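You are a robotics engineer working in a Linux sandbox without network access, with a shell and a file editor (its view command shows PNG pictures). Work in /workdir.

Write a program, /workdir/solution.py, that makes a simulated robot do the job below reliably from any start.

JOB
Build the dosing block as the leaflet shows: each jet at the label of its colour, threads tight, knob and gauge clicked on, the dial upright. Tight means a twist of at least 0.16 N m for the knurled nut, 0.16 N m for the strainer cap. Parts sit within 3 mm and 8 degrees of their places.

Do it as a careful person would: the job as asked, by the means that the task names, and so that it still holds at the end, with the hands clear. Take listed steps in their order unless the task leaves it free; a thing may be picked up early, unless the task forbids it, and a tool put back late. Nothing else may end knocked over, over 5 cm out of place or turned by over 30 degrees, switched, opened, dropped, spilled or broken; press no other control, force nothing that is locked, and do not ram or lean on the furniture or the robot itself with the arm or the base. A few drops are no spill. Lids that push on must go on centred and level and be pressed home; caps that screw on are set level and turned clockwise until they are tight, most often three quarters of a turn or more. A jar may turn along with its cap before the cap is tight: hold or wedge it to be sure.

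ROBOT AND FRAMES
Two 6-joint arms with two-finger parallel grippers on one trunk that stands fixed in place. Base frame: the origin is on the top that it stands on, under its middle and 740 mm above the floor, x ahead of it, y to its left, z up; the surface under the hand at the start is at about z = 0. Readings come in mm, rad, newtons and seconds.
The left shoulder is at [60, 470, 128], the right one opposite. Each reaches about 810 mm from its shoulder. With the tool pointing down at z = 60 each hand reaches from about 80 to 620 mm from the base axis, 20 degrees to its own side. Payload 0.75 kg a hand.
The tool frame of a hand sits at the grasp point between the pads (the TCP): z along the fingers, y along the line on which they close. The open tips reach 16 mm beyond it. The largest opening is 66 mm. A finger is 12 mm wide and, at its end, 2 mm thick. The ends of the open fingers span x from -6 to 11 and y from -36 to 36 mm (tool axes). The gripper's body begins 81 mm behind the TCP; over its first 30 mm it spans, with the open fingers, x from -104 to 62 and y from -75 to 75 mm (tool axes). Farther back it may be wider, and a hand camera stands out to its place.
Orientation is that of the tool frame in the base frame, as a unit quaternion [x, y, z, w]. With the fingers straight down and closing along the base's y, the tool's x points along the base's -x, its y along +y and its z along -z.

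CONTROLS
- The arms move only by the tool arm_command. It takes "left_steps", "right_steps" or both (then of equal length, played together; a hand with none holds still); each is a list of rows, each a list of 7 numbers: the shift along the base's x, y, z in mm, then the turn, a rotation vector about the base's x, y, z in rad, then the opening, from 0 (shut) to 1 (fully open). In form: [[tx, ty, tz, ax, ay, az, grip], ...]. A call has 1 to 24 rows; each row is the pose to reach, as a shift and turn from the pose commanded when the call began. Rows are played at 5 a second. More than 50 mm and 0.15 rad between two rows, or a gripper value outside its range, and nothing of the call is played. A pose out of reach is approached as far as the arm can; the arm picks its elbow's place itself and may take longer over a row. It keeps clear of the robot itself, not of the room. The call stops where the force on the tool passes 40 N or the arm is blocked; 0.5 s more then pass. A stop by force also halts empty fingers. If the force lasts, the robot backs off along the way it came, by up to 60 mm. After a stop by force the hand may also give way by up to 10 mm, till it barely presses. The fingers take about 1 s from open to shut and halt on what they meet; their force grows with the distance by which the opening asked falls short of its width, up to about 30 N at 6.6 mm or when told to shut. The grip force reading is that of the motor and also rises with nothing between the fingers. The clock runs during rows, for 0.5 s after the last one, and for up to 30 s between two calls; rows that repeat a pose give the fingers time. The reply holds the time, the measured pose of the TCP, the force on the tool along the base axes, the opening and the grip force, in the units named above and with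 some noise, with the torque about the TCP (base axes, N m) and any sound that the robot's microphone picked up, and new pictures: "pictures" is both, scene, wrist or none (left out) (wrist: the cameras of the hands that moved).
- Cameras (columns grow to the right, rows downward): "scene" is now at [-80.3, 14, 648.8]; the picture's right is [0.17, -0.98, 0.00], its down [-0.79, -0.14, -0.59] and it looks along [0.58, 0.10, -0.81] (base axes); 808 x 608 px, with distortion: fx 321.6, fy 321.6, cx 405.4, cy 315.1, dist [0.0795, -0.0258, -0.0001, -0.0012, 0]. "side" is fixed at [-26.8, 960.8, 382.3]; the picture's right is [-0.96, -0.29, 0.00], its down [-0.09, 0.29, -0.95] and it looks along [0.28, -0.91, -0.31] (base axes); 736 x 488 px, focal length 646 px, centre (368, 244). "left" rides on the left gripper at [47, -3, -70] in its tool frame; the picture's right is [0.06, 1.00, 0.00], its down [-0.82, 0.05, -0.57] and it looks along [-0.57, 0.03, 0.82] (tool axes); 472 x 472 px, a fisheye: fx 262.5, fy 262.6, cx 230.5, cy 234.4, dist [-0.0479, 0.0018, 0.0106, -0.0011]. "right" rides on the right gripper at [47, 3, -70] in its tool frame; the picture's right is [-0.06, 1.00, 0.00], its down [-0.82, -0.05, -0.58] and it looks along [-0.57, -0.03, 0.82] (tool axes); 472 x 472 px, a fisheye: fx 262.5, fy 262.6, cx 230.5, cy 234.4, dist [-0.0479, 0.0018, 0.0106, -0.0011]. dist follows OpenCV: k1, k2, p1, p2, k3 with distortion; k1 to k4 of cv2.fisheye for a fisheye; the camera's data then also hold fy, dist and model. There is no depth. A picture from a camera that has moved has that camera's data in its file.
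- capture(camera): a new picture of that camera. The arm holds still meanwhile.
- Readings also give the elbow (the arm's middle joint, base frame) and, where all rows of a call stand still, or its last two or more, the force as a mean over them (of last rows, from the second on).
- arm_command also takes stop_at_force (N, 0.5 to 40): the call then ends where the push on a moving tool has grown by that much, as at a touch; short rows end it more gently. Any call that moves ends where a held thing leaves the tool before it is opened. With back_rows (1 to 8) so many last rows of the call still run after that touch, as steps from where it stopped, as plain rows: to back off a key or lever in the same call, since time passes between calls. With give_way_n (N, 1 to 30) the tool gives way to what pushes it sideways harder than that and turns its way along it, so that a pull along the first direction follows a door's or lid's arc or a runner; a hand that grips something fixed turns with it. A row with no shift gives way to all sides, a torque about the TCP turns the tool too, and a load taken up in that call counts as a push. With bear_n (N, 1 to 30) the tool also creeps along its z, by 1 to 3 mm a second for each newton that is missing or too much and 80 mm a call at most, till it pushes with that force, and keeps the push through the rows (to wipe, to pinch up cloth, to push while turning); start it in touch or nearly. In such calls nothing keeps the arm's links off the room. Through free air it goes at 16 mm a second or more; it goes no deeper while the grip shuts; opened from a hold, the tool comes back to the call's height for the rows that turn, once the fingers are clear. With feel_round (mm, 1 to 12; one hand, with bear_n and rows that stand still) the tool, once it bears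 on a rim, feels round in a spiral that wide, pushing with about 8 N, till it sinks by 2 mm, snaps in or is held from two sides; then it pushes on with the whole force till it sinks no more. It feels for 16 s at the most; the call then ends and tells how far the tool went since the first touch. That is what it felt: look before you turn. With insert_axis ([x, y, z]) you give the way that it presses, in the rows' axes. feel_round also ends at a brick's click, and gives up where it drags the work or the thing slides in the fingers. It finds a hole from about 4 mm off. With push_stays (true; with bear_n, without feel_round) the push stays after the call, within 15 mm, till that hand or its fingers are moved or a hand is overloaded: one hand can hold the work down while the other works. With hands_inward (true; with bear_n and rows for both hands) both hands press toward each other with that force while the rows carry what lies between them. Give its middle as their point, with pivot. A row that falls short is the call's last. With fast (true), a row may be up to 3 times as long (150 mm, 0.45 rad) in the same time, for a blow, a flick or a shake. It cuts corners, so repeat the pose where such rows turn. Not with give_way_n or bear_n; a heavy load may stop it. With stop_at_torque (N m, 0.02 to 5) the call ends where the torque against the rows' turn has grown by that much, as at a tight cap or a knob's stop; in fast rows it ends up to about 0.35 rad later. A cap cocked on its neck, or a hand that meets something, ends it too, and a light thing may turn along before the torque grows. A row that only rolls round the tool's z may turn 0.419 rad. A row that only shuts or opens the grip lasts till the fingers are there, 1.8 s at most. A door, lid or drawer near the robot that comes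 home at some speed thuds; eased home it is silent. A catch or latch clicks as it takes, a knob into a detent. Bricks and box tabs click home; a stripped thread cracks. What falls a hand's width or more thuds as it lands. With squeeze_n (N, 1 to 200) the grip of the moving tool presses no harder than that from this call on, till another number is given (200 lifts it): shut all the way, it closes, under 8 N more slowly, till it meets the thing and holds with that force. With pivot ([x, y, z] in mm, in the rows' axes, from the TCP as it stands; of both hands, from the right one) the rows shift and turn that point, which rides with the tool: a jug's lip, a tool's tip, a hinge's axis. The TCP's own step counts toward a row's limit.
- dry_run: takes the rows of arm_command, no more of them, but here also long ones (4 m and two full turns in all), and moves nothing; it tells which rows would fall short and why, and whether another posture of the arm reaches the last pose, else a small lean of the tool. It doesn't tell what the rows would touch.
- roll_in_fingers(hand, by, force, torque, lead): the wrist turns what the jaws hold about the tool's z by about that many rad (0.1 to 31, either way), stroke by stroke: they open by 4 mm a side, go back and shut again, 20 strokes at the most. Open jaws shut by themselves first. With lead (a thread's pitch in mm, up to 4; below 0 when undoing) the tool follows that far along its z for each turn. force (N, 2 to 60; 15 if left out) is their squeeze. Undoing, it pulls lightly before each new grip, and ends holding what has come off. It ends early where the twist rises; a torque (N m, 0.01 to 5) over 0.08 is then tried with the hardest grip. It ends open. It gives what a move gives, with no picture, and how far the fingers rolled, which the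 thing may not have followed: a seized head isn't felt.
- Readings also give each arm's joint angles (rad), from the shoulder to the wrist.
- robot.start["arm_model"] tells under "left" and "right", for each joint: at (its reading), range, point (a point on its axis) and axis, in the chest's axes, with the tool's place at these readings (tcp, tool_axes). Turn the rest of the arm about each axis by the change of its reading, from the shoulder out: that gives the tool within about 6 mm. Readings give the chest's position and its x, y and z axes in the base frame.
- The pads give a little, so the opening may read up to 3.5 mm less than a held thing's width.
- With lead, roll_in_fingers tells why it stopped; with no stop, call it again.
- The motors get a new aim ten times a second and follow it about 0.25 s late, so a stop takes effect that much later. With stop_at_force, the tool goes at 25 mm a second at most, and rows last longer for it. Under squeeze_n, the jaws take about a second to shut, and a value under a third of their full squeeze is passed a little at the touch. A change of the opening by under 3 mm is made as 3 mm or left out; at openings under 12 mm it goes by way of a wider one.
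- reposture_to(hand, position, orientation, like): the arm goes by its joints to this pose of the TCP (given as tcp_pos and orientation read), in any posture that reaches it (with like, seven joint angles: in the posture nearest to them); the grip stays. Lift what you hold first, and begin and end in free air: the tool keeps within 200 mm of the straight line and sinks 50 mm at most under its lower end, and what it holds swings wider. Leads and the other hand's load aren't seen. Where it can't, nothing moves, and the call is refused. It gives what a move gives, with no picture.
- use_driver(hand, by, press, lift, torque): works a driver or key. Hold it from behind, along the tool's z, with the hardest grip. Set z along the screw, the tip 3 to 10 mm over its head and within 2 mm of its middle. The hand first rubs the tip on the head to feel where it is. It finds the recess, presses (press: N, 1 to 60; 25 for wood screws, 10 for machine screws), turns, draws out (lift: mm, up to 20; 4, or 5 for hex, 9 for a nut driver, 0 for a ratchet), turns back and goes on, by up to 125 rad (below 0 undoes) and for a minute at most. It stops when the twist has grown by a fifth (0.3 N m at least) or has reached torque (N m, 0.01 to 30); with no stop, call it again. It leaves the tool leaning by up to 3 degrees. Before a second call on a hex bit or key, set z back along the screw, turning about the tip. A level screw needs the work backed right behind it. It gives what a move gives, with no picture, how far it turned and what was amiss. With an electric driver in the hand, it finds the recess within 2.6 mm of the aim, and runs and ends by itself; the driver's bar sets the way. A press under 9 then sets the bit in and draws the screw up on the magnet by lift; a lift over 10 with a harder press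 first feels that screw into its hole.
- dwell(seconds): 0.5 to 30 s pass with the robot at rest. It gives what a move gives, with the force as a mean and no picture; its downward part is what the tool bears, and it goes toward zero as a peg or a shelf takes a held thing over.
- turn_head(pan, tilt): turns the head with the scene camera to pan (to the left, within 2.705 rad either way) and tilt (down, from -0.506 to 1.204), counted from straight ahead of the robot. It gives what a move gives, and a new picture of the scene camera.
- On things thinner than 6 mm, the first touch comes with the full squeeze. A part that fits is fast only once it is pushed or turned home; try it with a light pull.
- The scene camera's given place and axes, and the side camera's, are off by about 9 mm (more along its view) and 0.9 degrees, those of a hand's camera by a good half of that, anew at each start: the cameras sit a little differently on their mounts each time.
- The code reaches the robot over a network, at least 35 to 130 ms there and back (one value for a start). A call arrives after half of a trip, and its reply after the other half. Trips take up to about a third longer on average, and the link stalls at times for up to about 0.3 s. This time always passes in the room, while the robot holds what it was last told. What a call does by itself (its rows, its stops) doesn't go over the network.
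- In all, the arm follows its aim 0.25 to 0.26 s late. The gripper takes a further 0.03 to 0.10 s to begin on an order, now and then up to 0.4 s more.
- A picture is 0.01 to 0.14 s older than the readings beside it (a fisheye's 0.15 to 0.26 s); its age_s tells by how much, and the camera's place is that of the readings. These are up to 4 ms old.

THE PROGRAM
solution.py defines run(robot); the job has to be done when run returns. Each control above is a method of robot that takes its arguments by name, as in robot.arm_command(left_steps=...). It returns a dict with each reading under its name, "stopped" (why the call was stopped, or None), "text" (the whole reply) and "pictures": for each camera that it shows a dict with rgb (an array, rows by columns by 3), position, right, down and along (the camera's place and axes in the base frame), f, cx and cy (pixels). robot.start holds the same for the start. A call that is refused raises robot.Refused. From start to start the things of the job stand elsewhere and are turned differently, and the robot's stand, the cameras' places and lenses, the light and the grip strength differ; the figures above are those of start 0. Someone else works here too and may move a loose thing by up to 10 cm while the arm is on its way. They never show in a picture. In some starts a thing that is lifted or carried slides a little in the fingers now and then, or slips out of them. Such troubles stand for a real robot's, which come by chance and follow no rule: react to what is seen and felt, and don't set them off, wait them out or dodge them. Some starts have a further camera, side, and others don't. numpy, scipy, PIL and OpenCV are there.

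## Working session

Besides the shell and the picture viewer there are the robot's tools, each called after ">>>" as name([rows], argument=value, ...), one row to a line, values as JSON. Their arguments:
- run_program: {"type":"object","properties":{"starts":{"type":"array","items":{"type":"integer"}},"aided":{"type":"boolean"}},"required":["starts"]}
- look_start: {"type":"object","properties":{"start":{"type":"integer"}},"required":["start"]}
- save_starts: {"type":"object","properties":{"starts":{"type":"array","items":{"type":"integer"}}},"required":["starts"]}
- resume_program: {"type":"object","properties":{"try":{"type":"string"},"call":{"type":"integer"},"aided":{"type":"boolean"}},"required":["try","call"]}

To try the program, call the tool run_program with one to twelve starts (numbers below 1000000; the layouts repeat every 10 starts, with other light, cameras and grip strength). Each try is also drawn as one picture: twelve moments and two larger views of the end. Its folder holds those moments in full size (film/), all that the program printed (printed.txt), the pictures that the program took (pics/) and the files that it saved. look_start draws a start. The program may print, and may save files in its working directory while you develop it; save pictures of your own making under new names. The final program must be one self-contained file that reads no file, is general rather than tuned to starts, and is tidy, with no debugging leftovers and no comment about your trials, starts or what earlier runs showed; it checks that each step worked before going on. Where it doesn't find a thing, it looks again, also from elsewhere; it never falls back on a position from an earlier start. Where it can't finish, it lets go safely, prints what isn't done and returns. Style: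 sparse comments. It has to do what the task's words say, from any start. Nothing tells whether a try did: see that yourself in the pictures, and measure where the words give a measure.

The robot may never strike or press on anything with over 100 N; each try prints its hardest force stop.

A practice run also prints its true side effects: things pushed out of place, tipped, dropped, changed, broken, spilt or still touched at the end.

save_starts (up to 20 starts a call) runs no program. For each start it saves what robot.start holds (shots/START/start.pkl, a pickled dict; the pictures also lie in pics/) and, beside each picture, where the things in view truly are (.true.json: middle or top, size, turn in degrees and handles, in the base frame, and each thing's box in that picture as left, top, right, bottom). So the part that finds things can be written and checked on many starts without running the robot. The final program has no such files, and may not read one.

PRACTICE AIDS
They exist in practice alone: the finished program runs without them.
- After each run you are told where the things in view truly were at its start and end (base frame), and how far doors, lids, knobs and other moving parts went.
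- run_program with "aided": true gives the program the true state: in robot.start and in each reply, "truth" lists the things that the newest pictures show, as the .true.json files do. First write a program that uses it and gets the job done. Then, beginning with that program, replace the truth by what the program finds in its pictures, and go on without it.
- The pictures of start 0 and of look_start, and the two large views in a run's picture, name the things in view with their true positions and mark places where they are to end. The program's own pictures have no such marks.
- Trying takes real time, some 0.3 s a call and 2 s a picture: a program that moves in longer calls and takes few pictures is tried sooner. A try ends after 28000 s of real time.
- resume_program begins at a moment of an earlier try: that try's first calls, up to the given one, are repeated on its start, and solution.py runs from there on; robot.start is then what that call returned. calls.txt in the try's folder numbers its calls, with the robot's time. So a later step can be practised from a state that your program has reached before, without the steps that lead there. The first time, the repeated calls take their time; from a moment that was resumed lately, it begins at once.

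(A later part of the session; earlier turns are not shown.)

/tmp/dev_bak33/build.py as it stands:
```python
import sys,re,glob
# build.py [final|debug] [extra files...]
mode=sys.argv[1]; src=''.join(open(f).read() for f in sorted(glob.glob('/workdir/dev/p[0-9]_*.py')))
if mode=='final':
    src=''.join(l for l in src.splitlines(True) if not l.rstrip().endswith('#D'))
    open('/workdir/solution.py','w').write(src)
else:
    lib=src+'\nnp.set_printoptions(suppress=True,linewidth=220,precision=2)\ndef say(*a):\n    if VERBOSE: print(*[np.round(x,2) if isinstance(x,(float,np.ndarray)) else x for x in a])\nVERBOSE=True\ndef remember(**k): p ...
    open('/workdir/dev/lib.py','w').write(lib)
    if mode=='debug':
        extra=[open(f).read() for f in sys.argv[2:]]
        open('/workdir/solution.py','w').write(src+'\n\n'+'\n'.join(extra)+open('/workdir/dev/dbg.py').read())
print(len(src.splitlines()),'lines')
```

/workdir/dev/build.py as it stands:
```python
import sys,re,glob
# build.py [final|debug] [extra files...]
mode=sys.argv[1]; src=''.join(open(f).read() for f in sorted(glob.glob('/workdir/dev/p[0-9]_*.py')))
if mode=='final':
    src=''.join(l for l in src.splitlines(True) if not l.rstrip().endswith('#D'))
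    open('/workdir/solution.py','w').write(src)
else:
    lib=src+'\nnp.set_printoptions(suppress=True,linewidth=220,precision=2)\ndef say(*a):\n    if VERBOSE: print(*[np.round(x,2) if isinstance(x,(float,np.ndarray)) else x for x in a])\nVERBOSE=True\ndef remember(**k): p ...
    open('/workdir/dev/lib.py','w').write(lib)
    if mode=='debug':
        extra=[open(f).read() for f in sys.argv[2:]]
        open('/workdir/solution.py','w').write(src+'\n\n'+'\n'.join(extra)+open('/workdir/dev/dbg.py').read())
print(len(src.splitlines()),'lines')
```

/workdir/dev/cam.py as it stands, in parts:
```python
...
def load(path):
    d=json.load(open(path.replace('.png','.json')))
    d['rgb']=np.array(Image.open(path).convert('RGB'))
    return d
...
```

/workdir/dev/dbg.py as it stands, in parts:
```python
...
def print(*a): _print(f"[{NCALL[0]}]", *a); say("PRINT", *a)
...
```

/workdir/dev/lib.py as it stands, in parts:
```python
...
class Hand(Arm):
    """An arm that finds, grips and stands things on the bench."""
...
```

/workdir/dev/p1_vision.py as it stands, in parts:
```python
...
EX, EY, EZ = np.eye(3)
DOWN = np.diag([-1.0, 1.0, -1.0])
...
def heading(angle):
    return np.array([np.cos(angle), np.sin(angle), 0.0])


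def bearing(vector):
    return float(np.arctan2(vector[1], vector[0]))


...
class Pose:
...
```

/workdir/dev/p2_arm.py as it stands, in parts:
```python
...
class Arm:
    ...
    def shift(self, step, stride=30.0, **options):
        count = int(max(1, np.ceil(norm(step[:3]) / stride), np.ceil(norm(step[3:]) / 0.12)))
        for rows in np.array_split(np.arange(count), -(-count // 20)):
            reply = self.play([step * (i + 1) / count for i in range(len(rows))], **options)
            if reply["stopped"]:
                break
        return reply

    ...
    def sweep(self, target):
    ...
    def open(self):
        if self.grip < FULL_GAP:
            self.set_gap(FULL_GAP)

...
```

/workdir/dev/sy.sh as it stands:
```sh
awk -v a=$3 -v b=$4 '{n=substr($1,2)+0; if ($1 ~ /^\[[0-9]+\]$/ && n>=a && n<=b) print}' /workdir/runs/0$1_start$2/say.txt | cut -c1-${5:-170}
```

>>> run_program(starts=[208,2015,2056,2036,2085,2032,2004,2073,2011,2049], aided=false)

```text
start 208: the program ran to its end; ended at 13 s after 4 calls; force stops 0; side effects: none; picture: runs/052_start208/film.png
truly, at the start (base frame, mm): dosing block middle [346.0, 94.0, 30.0], turned -94.0 degrees; check valve middle [405.0, 417.0, 17.0], turned -90.0 degrees; green jet middle [330.0, 293.0, 13.0], turned -90.0 degrees; hose tail middle [226.0, 473.0, 22.0], turned 104.0 degrees; check valve middle [405.0, 355.0, 17.0], turned -90.0 degrees; blue jet middle [282.0, 494.0, 9.0], turned 56.0 degrees; hose tail middle [165.0, 293.0, 22.0], turned -27.0 degrees; check valve middle [405.0, 293.0, 17.0], turned -90.0 degrees; red jet middle [277.0, 402.0, 13.0], turned -84.0 degrees; hose tail middle [192.0, 343.0, 22.0], turned 73.0 degrees; mesh strainer middle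 [330.0, -115.0, 24.0], turned -90.0 degrees; knurled nut middle [405.0, -107.0, 23.0], turned -90.0 degrees; knurled nut middle [405.0, -175.0, 23.0], turned -90.0 degrees; knurled nut middle [405.0, -243.0, 23.0], turned -90.0 degrees; strainer cap middle [93.0, -224.0, 22.0], turned 78.0 degrees; flow knob middle [179.0, -109.0, 11.0], turned 154.0 degrees
truly, at the end (base frame, mm): dosing block middle [346.0, 94.0, 30.0], turned -94.0 degrees; check valve middle [405.0, 417.0, 17.0], turned -90.0 degrees; green jet middle [330.0, 293.0, 13.0], turned -90.0 degrees; hose tail middle [226.0, 473.0, 22.0], turned 104.0 degrees; check valve middle [405.0, 355.0, 17.0], turned -90.0 degrees; blue jet middle [282.0, 494.0, 9.0], turned 56.0 degrees; hose tail middle [165.0, 293.0, 22.0], turned -27.0 degrees; check valve middle [405.0, 293.0, 17.0], turned -90.0 degrees; red jet middle [277.0, 402.0, 13.0], turned -84.0 degrees; hose tail middle [192.0, 343.0, 22.0], turned 73.0 degrees; mesh strainer middle [330.0, -115.0, 24.0], turned -90.0 degrees; knurled nut middle [405.0, -107.0, 23.0], turned -90.0 degrees; knurled nut middle [405.0, -175.0, 23.0], turned -90.0 degrees; knurled nut middle [405.0, -243.0, 23.0], turned -90.0 degrees; strainer cap middle [93.0, -224.0, 22.0], turned 78.0 degrees; flow knob middle [179.0, -109.0, 11.0], turned 154.0 degrees
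[2] attempt 1: stopped in row 17 (right hand): the arm was blocked
[2] not done: check valve, check valve, check valve, green jet, blue jet, red jet, hose tail, hose tail, hose tail, knurled nut, knurled nut, knurled nut, mesh strainer, strainer cap, gauge, flow knob
[4] calls 4 real 7 cpu 2 sim 12.5

start 2015: the program ran to its end; ended at 1723 s after 1280 calls; force stops 0; side effects: none; picture: runs/052_start2015/film.png
truly, at the start (base frame, mm): dosing block middle [331.0, 98.0, 30.0], turned -173.0 degrees; check valve middle [404.0, 466.0, 17.0], turned -90.0 degrees; green jet middle [328.0, 343.0, 13.0], turned -90.0 degrees; hose tail middle [254.0, 482.0, 26.0], turned 21.0 degrees; check valve middle [404.0, 404.0, 17.0], turned -91.0 degrees; blue jet middle [330.0, 486.0, 13.0], turned -172.0 degrees; hose tail middle [165.0, 349.0, 22.0], turned 52.0 degrees; check valve middle [403.0, 342.0, 17.0], turned -91.0 degrees; red jet middle [292.0, 398.0, 13.0], turned 37.0 degrees; hose tail middle [248.0, 400.0, 26.0], turned -24.0 degrees; mesh strainer middle [330.0, -65.0, 24.0], turned -90.0 degrees; knurled nut middle [405.0, -57.0, 23.0], turned -90.0 degrees; knurled nut middle [405.0, -125.0, 23.0], turned -90.0 degrees; knurled nut middle [405.0, -193.0, 23.0], turned -90.0 degrees; strainer cap middle [289.0, -262.0, 22.0], turned 105.0 degrees; flow knob middle [175.0, -97.0, 11.0], turned 57.0 degrees
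truly, at the end (base frame, mm): dosing block middle [331.0, 99.0, 30.0], turned -173.0 degrees; check valve middle [409.0, 72.0, 59.0], turned -127.0 degrees; green jet middle [409.0, 72.0, 74.0], turned -96.0 degrees; hose tail middle [261.0, 54.0, 94.0], turned -103.0 degrees; check valve middle [261.0, 54.0, 59.0], turned 142.0 degrees; blue jet middle [335.0, 64.0, 74.0], turned -146.0 degrees; hose tail middle [409.0, 72.0, 94.0], turned -135.0 degrees; check valve middle [335.0, 63.0, 59.0], turned -173.0 degrees; red jet middle [261.0, 54.0, 74.0], turned -91.0 degrees; hose tail middle [335.0, 64.0, 94.0], turned -107.0 degrees; mesh strainer middle [401.0, 143.0, 58.0], turned 37.0 degrees; knurled nut middle [335.0, 63.0, 71.0], turned -72.0 degrees; knurled nut middle [261.0, 54.0, 71.0], turned -114.0 degrees; knurled nut middle [409.0, 72.0, 71.0], turned -13.0 degrees; strainer cap middle [401.0, 144.0, 64.0], turned -140.0 degrees; flow knob middle [326.0, 134.0, 49.0], turned 155.0 degrees
[1280] calls 1280 real 1381 cpu 104 sim 1722.8

start 2056: the program ran to its end; ended at 1825 s after 1293 calls; force stops 0; side effects: none; picture: runs/052_start2056/film.png
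truly, at the start (base frame, mm): dosing block middle [273.0, 91.0, 30.0], turned 177.0 degrees; check valve middle [405.0, 417.0, 17.0], turned -90.0 degrees; green jet middle [330.0, 293.0, 13.0], turned -90.0 degrees; hose tail middle [271.0, 383.0, 26.0], turned -166.0 degrees; check valve middle [405.0, 355.0, 17.0], turned -90.0 degrees; blue jet middle [277.0, 481.0, 9.0], turned 145.0 degrees; hose tail middle [180.0, 309.0, 22.0], turned -112.0 degrees; check valve middle [405.0, 293.0, 17.0], turned -90.0 degrees; red jet middle [310.0, 356.0, 13.0], turned 167.0 degrees; hose tail middle [232.0, 292.0, 26.0], turned -143.0 degrees; mesh strainer middle [330.0, -115.0, 24.0], turned -90.0 degrees; knurled nut middle [405.0, -107.0, 23.0], turned -90.0 degrees; knurled nut middle [405.0, -175.0, 23.0], turned -90.0 degrees; knurled nut middle [405.0, -243.0, 23.0], turned -90.0 degrees; strainer cap middle [330.0, -225.0, 26.0], turned -90.0 degrees; flow knob middle [163.0, -161.0, 11.0], turned 164.0 degrees
truly, at the end (base frame, mm): dosing block middle [273.0, 91.0, 30.0], turned 177.0 degrees; check valve middle [271.0, 55.0, 59.0], turned 161.0 degrees; green jet middle [346.0, 51.0, 74.0], turned -120.0 degrees; hose tail middle [197.0, 59.0, 94.0], turned 72.0 degrees; check valve middle [346.0, 51.0, 59.0], turned -127.0 degrees; blue jet middle [271.0, 55.0, 74.0], turned -24.0 degrees; hose tail middle [346.0, 52.0, 94.0], turned -102.0 degrees; check valve middle [196.0, 59.0, 59.0], turned 146.0 degrees; red jet middle [197.0, 59.0, 74.0], turned 45.0 degrees; hose tail middle [271.0, 55.0, 94.0], turned 154.0 degrees; mesh strainer middle [350.0, 122.0, 58.0], turned 12.0 degrees; knurled nut middle [271.0, 55.0, 71.0], turned -97.0 degrees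; knurled nut middle [196.0, 59.0, 71.0], turned -157.0 degrees; knurled nut middle [346.0, 50.0, 71.0], turned 29.0 degrees; strainer cap middle [350.0, 122.0, 64.0], turned 3.0 degrees; flow knob middle [275.0, 127.0, 49.0], turned -49.0 degrees
[1293] calls 1293 real 1394 cpu 100 sim 1825.1

start 2036: the program ran to its end; ended at 1760 s after 1288 calls; force stops 0; side effects: none; picture: runs/052_start2036/film.png
truly, at the start (base frame, mm): dosing block middle [273.0, 91.0, 30.0], turned 177.0 degrees; check valve middle [405.0, 417.0, 17.0], turned -90.0 degrees; green jet middle [330.0, 293.0, 13.0], turned -90.0 degrees; hose tail middle [271.0, 383.0, 26.0], turned -166.0 degrees; check valve middle [405.0, 355.0, 17.0], turned -90.0 degrees; blue jet middle [277.0, 481.0, 9.0], turned 145.0 degrees; hose tail middle [180.0, 309.0, 22.0], turned -112.0 degrees; check valve middle [405.0, 293.0, 17.0], turned -90.0 degrees; red jet middle [310.0, 356.0, 13.0], turned 167.0 degrees; hose tail middle [232.0, 292.0, 26.0], turned -143.0 degrees; mesh strainer middle [330.0, -115.0, 24.0], turned -90.0 degrees; knurled nut middle [405.0, -107.0, 23.0], turned -90.0 degrees; knurled nut middle [405.0, -175.0, 23.0], turned -90.0 degrees; knurled nut middle [405.0, -243.0, 23.0], turned -90.0 degrees; strainer cap middle [330.0, -225.0, 26.0], turned -90.0 degrees; flow knob middle [163.0, -161.0, 11.0], turned 164.0 degrees
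truly, at the end (base frame, mm): dosing block middle [273.0, 91.0, 30.0], turned 177.0 degrees; check valve middle [196.0, 59.0, 59.0], turned 127.0 degrees; green jet middle [345.0, 50.0, 74.0], turned -112.0 degrees; hose tail middle [196.0, 59.0, 94.0], turned 72.0 degrees; check valve middle [346.0, 50.0, 59.0], turned -128.0 degrees; blue jet middle [271.0, 54.0, 74.0], turned 112.0 degrees; hose tail middle [345.0, 50.0, 94.0], turned -100.0 degrees; check valve middle [271.0, 54.0, 59.0], turned 101.0 degrees; red jet middle [197.0, 59.0, 74.0], turned 42.0 degrees; hose tail middle [271.0, 55.0, 94.0], turned 151.0 degrees; mesh strainer middle [350.0, 122.0, 58.0], turned -3.0 degrees; knurled nut middle [271.0, 55.0, 71.0], turned -93.0 degrees; knurled nut middle [196.0, 59.0, 71.0], turned -130.0 degrees; knurled nut middle [346.0, 51.0, 71.0], turned -10.0 degrees; strainer cap middle [350.0, 122.0, 64.0], turned 11.0 degrees; flow knob middle [275.0, 127.0, 49.0], turned -65.0 degrees
[1288] calls 1288 real 1339 cpu 100 sim 1760.0

start 2085: the program ran to its end; ended at 1724 s after 1330 calls; force stops 0; side effects: none; picture: runs/052_start2085/film.png
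truly, at the start (base frame, mm): dosing block middle [331.0, 98.0, 30.0], turned -173.0 degrees; check valve middle [404.0, 466.0, 17.0], turned -90.0 degrees; green jet middle [328.0, 343.0, 13.0], turned -90.0 degrees; hose tail middle [254.0, 482.0, 26.0], turned 21.0 degrees; check valve middle [404.0, 404.0, 17.0], turned -91.0 degrees; blue jet middle [330.0, 486.0, 13.0], turned -172.0 degrees; hose tail middle [165.0, 349.0, 22.0], turned 52.0 degrees; check valve middle [403.0, 342.0, 17.0], turned -91.0 degrees; red jet middle [292.0, 398.0, 13.0], turned 37.0 degrees; hose tail middle [248.0, 400.0, 26.0], turned -24.0 degrees; mesh strainer middle [330.0, -65.0, 24.0], turned -90.0 degrees; knurled nut middle [405.0, -57.0, 23.0], turned -90.0 degrees; knurled nut middle [405.0, -125.0, 23.0], turned -90.0 degrees; knurled nut middle [405.0, -193.0, 23.0], turned -90.0 degrees; strainer cap middle [289.0, -262.0, 22.0], turned 105.0 degrees; flow knob middle [175.0, -97.0, 11.0], turned 57.0 degrees
truly, at the end (base frame, mm): dosing block middle [330.0, 99.0, 30.0], turned -172.0 degrees; check valve middle [409.0, 74.0, 59.0], turned -128.0 degrees; green jet middle [408.0, 74.0, 74.0], turned -98.0 degrees; hose tail middle [335.0, 64.0, 94.0], turned -91.0 degrees; check valve middle [261.0, 54.0, 59.0], turned 142.0 degrees; blue jet middle [335.0, 64.0, 74.0], turned -158.0 degrees; hose tail middle [408.0, 74.0, 94.0], turned -135.0 degrees; check valve middle [335.0, 63.0, 59.0], turned -174.0 degrees; red jet middle [261.0, 54.0, 74.0], turned -89.0 degrees; hose tail middle [261.0, 54.0, 94.0], turned -136.0 degrees; mesh strainer middle [400.0, 145.0, 58.0], turned 37.0 degrees; knurled nut middle [260.0, 54.0, 71.0], turned -133.0 degrees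; knurled nut middle [335.0, 64.0, 71.0], turned -57.0 degrees; knurled nut middle [409.0, 74.0, 71.0], turned 0.0 degrees; strainer cap middle [399.0, 145.0, 64.0], turned -131.0 degrees; flow knob middle [325.0, 135.0, 49.0], turned -101.0 degrees
[1330] calls 1330 real 1312 cpu 103 sim 1724.0

start 2032: the program ran to its end; ended at 2307 s after 1605 calls; force stops 0; side effects: none; picture: runs/052_start2032/film.png
truly, at the start (base frame, mm): dosing block middle [307.0, 100.0, 30.0], turned -163.0 degrees; check valve middle [405.0, 417.0, 17.0], turned -90.0 degrees; green jet middle [330.0, 293.0, 13.0], turned -90.0 degrees; hose tail middle [300.0, 398.0, 26.0], turned -173.0 degrees; check valve middle [405.0, 355.0, 17.0], turned -90.0 degrees; blue jet middle [276.0, 487.0, 9.0], turned -107.0 degrees; hose tail middle [182.0, 244.0, 22.0], turned -142.0 degrees; check valve middle [405.0, 293.0, 17.0], turned -90.0 degrees; red jet middle [330.0, 355.0, 13.0], turned -90.0 degrees; hose tail middle [167.0, 348.0, 22.0], turned 13.0 degrees; mesh strainer middle [330.0, -115.0, 24.0], turned -90.0 degrees; knurled nut middle [405.0, -107.0, 23.0], turned -90.0 degrees; knurled nut middle [405.0, -175.0, 23.0], turned -90.0 degrees; knurled nut middle [405.0, -243.0, 23.0], turned -90.0 degrees; strainer cap middle [322.0, -202.0, 26.0], turned -104.0 degrees; flow knob middle [259.0, -155.0, 15.0], turned 25.0 degrees
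truly, at the end (base frame, mm): dosing block middle [307.0, 100.0, 30.0], turned -163.0 degrees; check valve middle [318.0, 65.0, 59.0], turned -147.0 degrees; green jet middle [388.0, 87.0, 74.0], turned -74.0 degrees; hose tail middle [246.0, 43.0, 94.0], turned 100.0 degrees; check valve middle [245.0, 43.0, 59.0], turned 168.0 degrees; blue jet middle [318.0, 66.0, 74.0], turned 141.0 degrees; hose tail middle [388.0, 87.0, 94.0], turned -81.0 degrees; check valve middle [389.0, 87.0, 59.0], turned -71.0 degrees; red jet middle [246.0, 43.0, 74.0], turned 160.0 degrees; hose tail middle [318.0, 66.0, 94.0], turned -167.0 degrees; mesh strainer middle [368.0, 156.0, 58.0], turned 90.0 degrees; knurled nut middle [389.0, 87.0, 71.0], turned 27.0 degrees; knurled nut middle [245.0, 43.0, 71.0], turned -94.0 degrees; knurled nut middle [317.0, 65.0, 71.0], turned -6.0 degrees; strainer cap middle [368.0, 156.0, 64.0], turned 24.0 degrees; flow knob middle [296.0, 134.0, 49.0], turned -109.0 degrees
[291] attempt 1: the fingers did not close cleanly on the blue jet
[310] attempt 2: the fingers did not close cleanly on the blue jet
[334] attempt 3: the fingers did not close cleanly on the blue jet
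[353] attempt 4: the fingers did not close cleanly on the blue jet
[371] attempt 5: the fingers did not close cleanly on the blue jet
[393] attempt 6: the fingers did not close cleanly on the blue jet
[1605] calls 1605 real 1885 cpu 322 sim 2307.0

start 2004: the program ran to its end; ended at 1850 s after 1313 calls; force stops 0; side effects: none; picture: runs/052_start2004/film.png
truly, at the start (base frame, mm): dosing block middle [281.0, 112.0, 30.0], turned -3.0 degrees; check valve middle [405.0, 417.0, 17.0], turned -90.0 degrees; green jet middle [330.0, 293.0, 13.0], turned -90.0 degrees; hose tail middle [240.0, 398.0, 26.0], turned -37.0 degrees; check valve middle [405.0, 355.0, 17.0], turned -90.0 degrees; blue jet middle [316.0, 421.0, 13.0], turned -38.0 degrees; hose tail middle [171.0, 253.0, 22.0], turned 124.0 degrees; check valve middle [405.0, 293.0, 17.0], turned -90.0 degrees; red jet middle [299.0, 330.0, 13.0], turned -50.0 degrees; hose tail middle [180.0, 347.0, 22.0], turned 78.0 degrees; mesh strainer middle [330.0, -115.0, 24.0], turned -90.0 degrees; knurled nut middle [405.0, -107.0, 23.0], turned -90.0 degrees; knurled nut middle [405.0, -175.0, 23.0], turned -90.0 degrees; knurled nut middle [405.0, -243.0, 23.0], turned -90.0 degrees; strainer cap middle [345.0, -226.0, 26.0], turned -172.0 degrees; flow knob middle [233.0, -164.0, 15.0], turned -93.0 degrees
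truly, at the end (base frame, mm): dosing block middle [282.0, 112.0, 30.0], turned -3.0 degrees; check valve middle [284.0, 147.0, 59.0], turned -1.0 degrees; green jet middle [209.0, 151.0, 74.0], turned 99.0 degrees; hose tail middle [358.0, 143.0, 94.0], turned 5.0 degrees; check valve middle [358.0, 143.0, 59.0], turned -48.0 degrees; blue jet middle [284.0, 147.0, 74.0], turned 63.0 degrees; hose tail middle [209.0, 151.0, 94.0], turned -13.0 degrees; check valve middle [209.0, 152.0, 59.0], turned 102.0 degrees; red jet middle [358.0, 143.0, 74.0], turned 6.0 degrees; hose tail middle [284.0, 147.0, 94.0], turned -121.0 degrees; mesh strainer middle [205.0, 80.0, 58.0], turned -154.0 degrees; knurled nut middle [284.0, 148.0, 71.0], turned -142.0 degrees; knurled nut middle [358.0, 143.0, 71.0], turned 32.0 degrees; knurled nut middle [209.0, 152.0, 71.0], turned -133.0 degrees; strainer cap middle [205.0, 80.0, 64.0], turned 132.0 degrees; flow knob middle [279.0, 76.0, 49.0], turned -156.0 degrees
[1313] calls 1313 real 1390 cpu 97 sim 1850.3

start 2073: the program ran to its end; ended at 1709 s after 1260 calls; force stops 0; side effects: none; picture: runs/052_start2073/film.png
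truly, at the start (base frame, mm): dosing block middle [357.0, 150.0, 30.0], turned -85.0 degrees; check valve middle [405.0, 467.0, 17.0], turned -90.0 degrees; green jet middle [330.0, 343.0, 13.0], turned -90.0 degrees; hose tail middle [278.0, 457.0, 26.0], turned 103.0 degrees; check valve middle [405.0, 405.0, 17.0], turned -90.0 degrees; blue jet middle [330.0, 467.0, 13.0], turned -90.0 degrees; hose tail middle [176.0, 299.0, 22.0], turned 102.0 degrees; check valve middle [405.0, 343.0, 17.0], turned -90.0 degrees; red jet middle [327.0, 426.0, 13.0], turned -134.0 degrees; hose tail middle [287.0, 356.0, 26.0], turned 25.0 degrees; mesh strainer middle [330.0, -65.0, 24.0], turned -90.0 degrees; knurled nut middle [405.0, -57.0, 23.0], turned -90.0 degrees; knurled nut middle [405.0, -125.0, 23.0], turned -90.0 degrees; knurled nut middle [405.0, -193.0, 23.0], turned -90.0 degrees; strainer cap middle [345.0, -254.0, 22.0], turned 130.0 degrees; flow knob middle [173.0, -22.0, 11.0], turned 9.0 degrees
truly, at the end (base frame, mm): dosing block middle [357.0, 150.0, 30.0], turned -85.0 degrees; check valve middle [393.0, 154.0, 59.0], turned -81.0 degrees; green jet middle [386.0, 228.0, 74.0], turned -10.0 degrees; hose tail middle [400.0, 79.0, 94.0], turned 48.0 degrees; check valve middle [386.0, 228.0, 59.0], turned -24.0 degrees; blue jet middle [393.0, 154.0, 74.0], turned -108.0 degrees; hose tail middle [386.0, 228.0, 94.0], turned -149.0 degrees; check valve middle [400.0, 79.0, 59.0], turned -129.0 degrees; red jet middle [400.0, 79.0, 74.0], turned -174.0 degrees; hose tail middle [393.0, 153.0, 94.0], turned 60.0 degrees; mesh strainer middle [315.0, 221.0, 58.0], turned -178.0 degrees; knurled nut middle [400.0, 79.0, 71.0], turned -91.0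 degrees; knurled nut middle [393.0, 154.0, 71.0], turned 28.0 degrees; knurled nut middle [386.0, 228.0, 71.0], turned 57.0 degrees; strainer cap middle [314.0, 222.0, 64.0], turned 54.0 degrees; flow knob middle [321.0, 147.0, 49.0], turned -91.0 degrees
[1260] calls 1260 real 1327 cpu 97 sim 1708.8

start 2011: the program ran to its end; ended at 1785 s after 1280 calls; force stops 0; side effects: none; picture: runs/052_start2011/film.png
truly, at the start (base frame, mm): dosing block middle [376.0, 101.0, 30.0], turned -95.0 degrees; check valve middle [405.0, 417.0, 17.0], turned -90.0 degrees; green jet middle [330.0, 293.0, 13.0], turned -90.0 degrees; hose tail middle [237.0, 403.0, 26.0], turned -178.0 degrees; check valve middle [405.0, 355.0, 17.0], turned -90.0 degrees; blue jet middle [305.0, 441.0, 13.0], turned -155.0 degrees; hose tail middle [283.0, 337.0, 26.0], turned 102.0 degrees; check valve middle [405.0, 293.0, 17.0], turned -90.0 degrees; red jet middle [282.0, 381.0, 13.0], turned 159.0 degrees; hose tail middle [225.0, 318.0, 26.0], turned 86.0 degrees; mesh strainer middle [330.0, -115.0, 24.0], turned -90.0 degrees; knurled nut middle [405.0, -107.0, 23.0], turned -90.0 degrees; knurled nut middle [405.0, -175.0, 23.0], turned -90.0 degrees; knurled nut middle [405.0, -243.0, 23.0], turned -90.0 degrees; strainer cap middle [339.0, -180.0, 26.0], turned -19.0 degrees; flow knob middle [185.0, -113.0, 11.0], turned 101.0 degrees
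truly, at the end (base frame, mm): dosing block middle [376.0, 101.0, 30.0], turned -95.0 degrees; check valve middle [405.0, 23.0, 59.0], turned -153.0 degrees; green jet middle [418.0, 172.0, 74.0], turned -9.0 degrees; hose tail middle [411.0, 98.0, 94.0], turned 176.0 degrees; check valve middle [412.0, 98.0, 59.0], turned -77.0 degrees; blue jet middle [412.0, 98.0, 74.0], turned -99.0 degrees; hose tail middle [419.0, 172.0, 94.0], turned 171.0 degrees; check valve middle [418.0, 172.0, 59.0], turned -23.0 degrees; red jet middle [406.0, 23.0, 74.0], turned 157.0 degrees; hose tail middle [406.0, 24.0, 94.0], turned 50.0 degrees; mesh strainer middle [347.0, 179.0, 58.0], turned 99.0 degrees; knurled nut middle [418.0, 173.0, 71.0], turned 49.0 degrees; knurled nut middle [406.0, 23.0, 71.0], turned -25.0 degrees; knurled nut middle [412.0, 98.0, 71.0], turned 50.0 degrees; strainer cap middle [347.0, 179.0, 64.0], turned -88.0 degrees; flow knob middle [340.0, 104.0, 49.0], turned 95.0 degrees
[1280] calls 1280 real 1382 cpu 104 sim 1784.6

start 2049: the program ran to its end; ended at 1675 s after 1307 calls; force stops 0; side effects: none; picture: runs/052_start2049/film.png
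truly, at the start (base frame, mm): dosing block middle [301.0, 109.0, 30.0], turned 6.0 degrees; check valve middle [405.0, 417.0, 17.0], turned -90.0 degrees; green jet middle [330.0, 293.0, 13.0], turned -90.0 degrees; hose tail middle [190.0, 461.0, 22.0], turned -71.0 degrees; check valve middle [405.0, 355.0, 17.0], turned -90.0 degrees; blue jet middle [319.0, 450.0, 13.0], turned 54.0 degrees; hose tail middle [173.0, 352.0, 22.0], turned -101.0 degrees; check valve middle [405.0, 293.0, 17.0], turned -90.0 degrees; red jet middle [330.0, 355.0, 13.0], turned -90.0 degrees; hose tail middle [162.0, 304.0, 22.0], turned 169.0 degrees; mesh strainer middle [330.0, -115.0, 24.0], turned -90.0 degrees; knurled nut middle [405.0, -107.0, 23.0], turned -90.0 degrees; knurled nut middle [405.0, -175.0, 23.0], turned -90.0 degrees; knurled nut middle [405.0, -243.0, 23.0], turned -90.0 degrees; strainer cap middle [110.0, -205.0, 22.0], turned 110.0 degrees; flow knob middle [151.0, -101.0, 11.0], turned 87.0 degrees
truly, at the end (base frame, mm): dosing block middle [301.0, 108.0, 30.0], turned 6.0 degrees; check valve middle [223.0, 136.0, 59.0], turned 83.0 degrees; green jet middle [224.0, 136.0, 74.0], turned 109.0 degrees; hose tail middle [297.0, 143.0, 94.0], turned 11.0 degrees; check valve middle [372.0, 152.0, 59.0], turned -52.0 degrees; blue jet middle [297.0, 143.0, 74.0], turned -146.0 degrees; hose tail middle [224.0, 136.0, 94.0], turned -33.0 degrees; check valve middle [297.0, 144.0, 59.0], turned 8.0 degrees; red jet middle [372.0, 152.0, 74.0], turned -37.0 degrees; hose tail middle [372.0, 152.0, 94.0], turned -124.0 degrees; mesh strainer middle [231.0, 64.0, 58.0], turned -143.0 degrees; knurled nut middle [372.0, 153.0, 71.0], turned 31.0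 degrees; knurled nut middle [297.0, 144.0, 71.0], turned 16.0 degrees; knurled nut middle [223.0, 136.0, 71.0], turned -137.0 degrees; strainer cap middle [231.0, 64.0, 64.0], turned 47.0 degrees; flow knob middle [305.0, 73.0, 49.0], turned 62.0 degrees
[1307] calls 1307 real 1318 cpu 102 sim 1675.0
```

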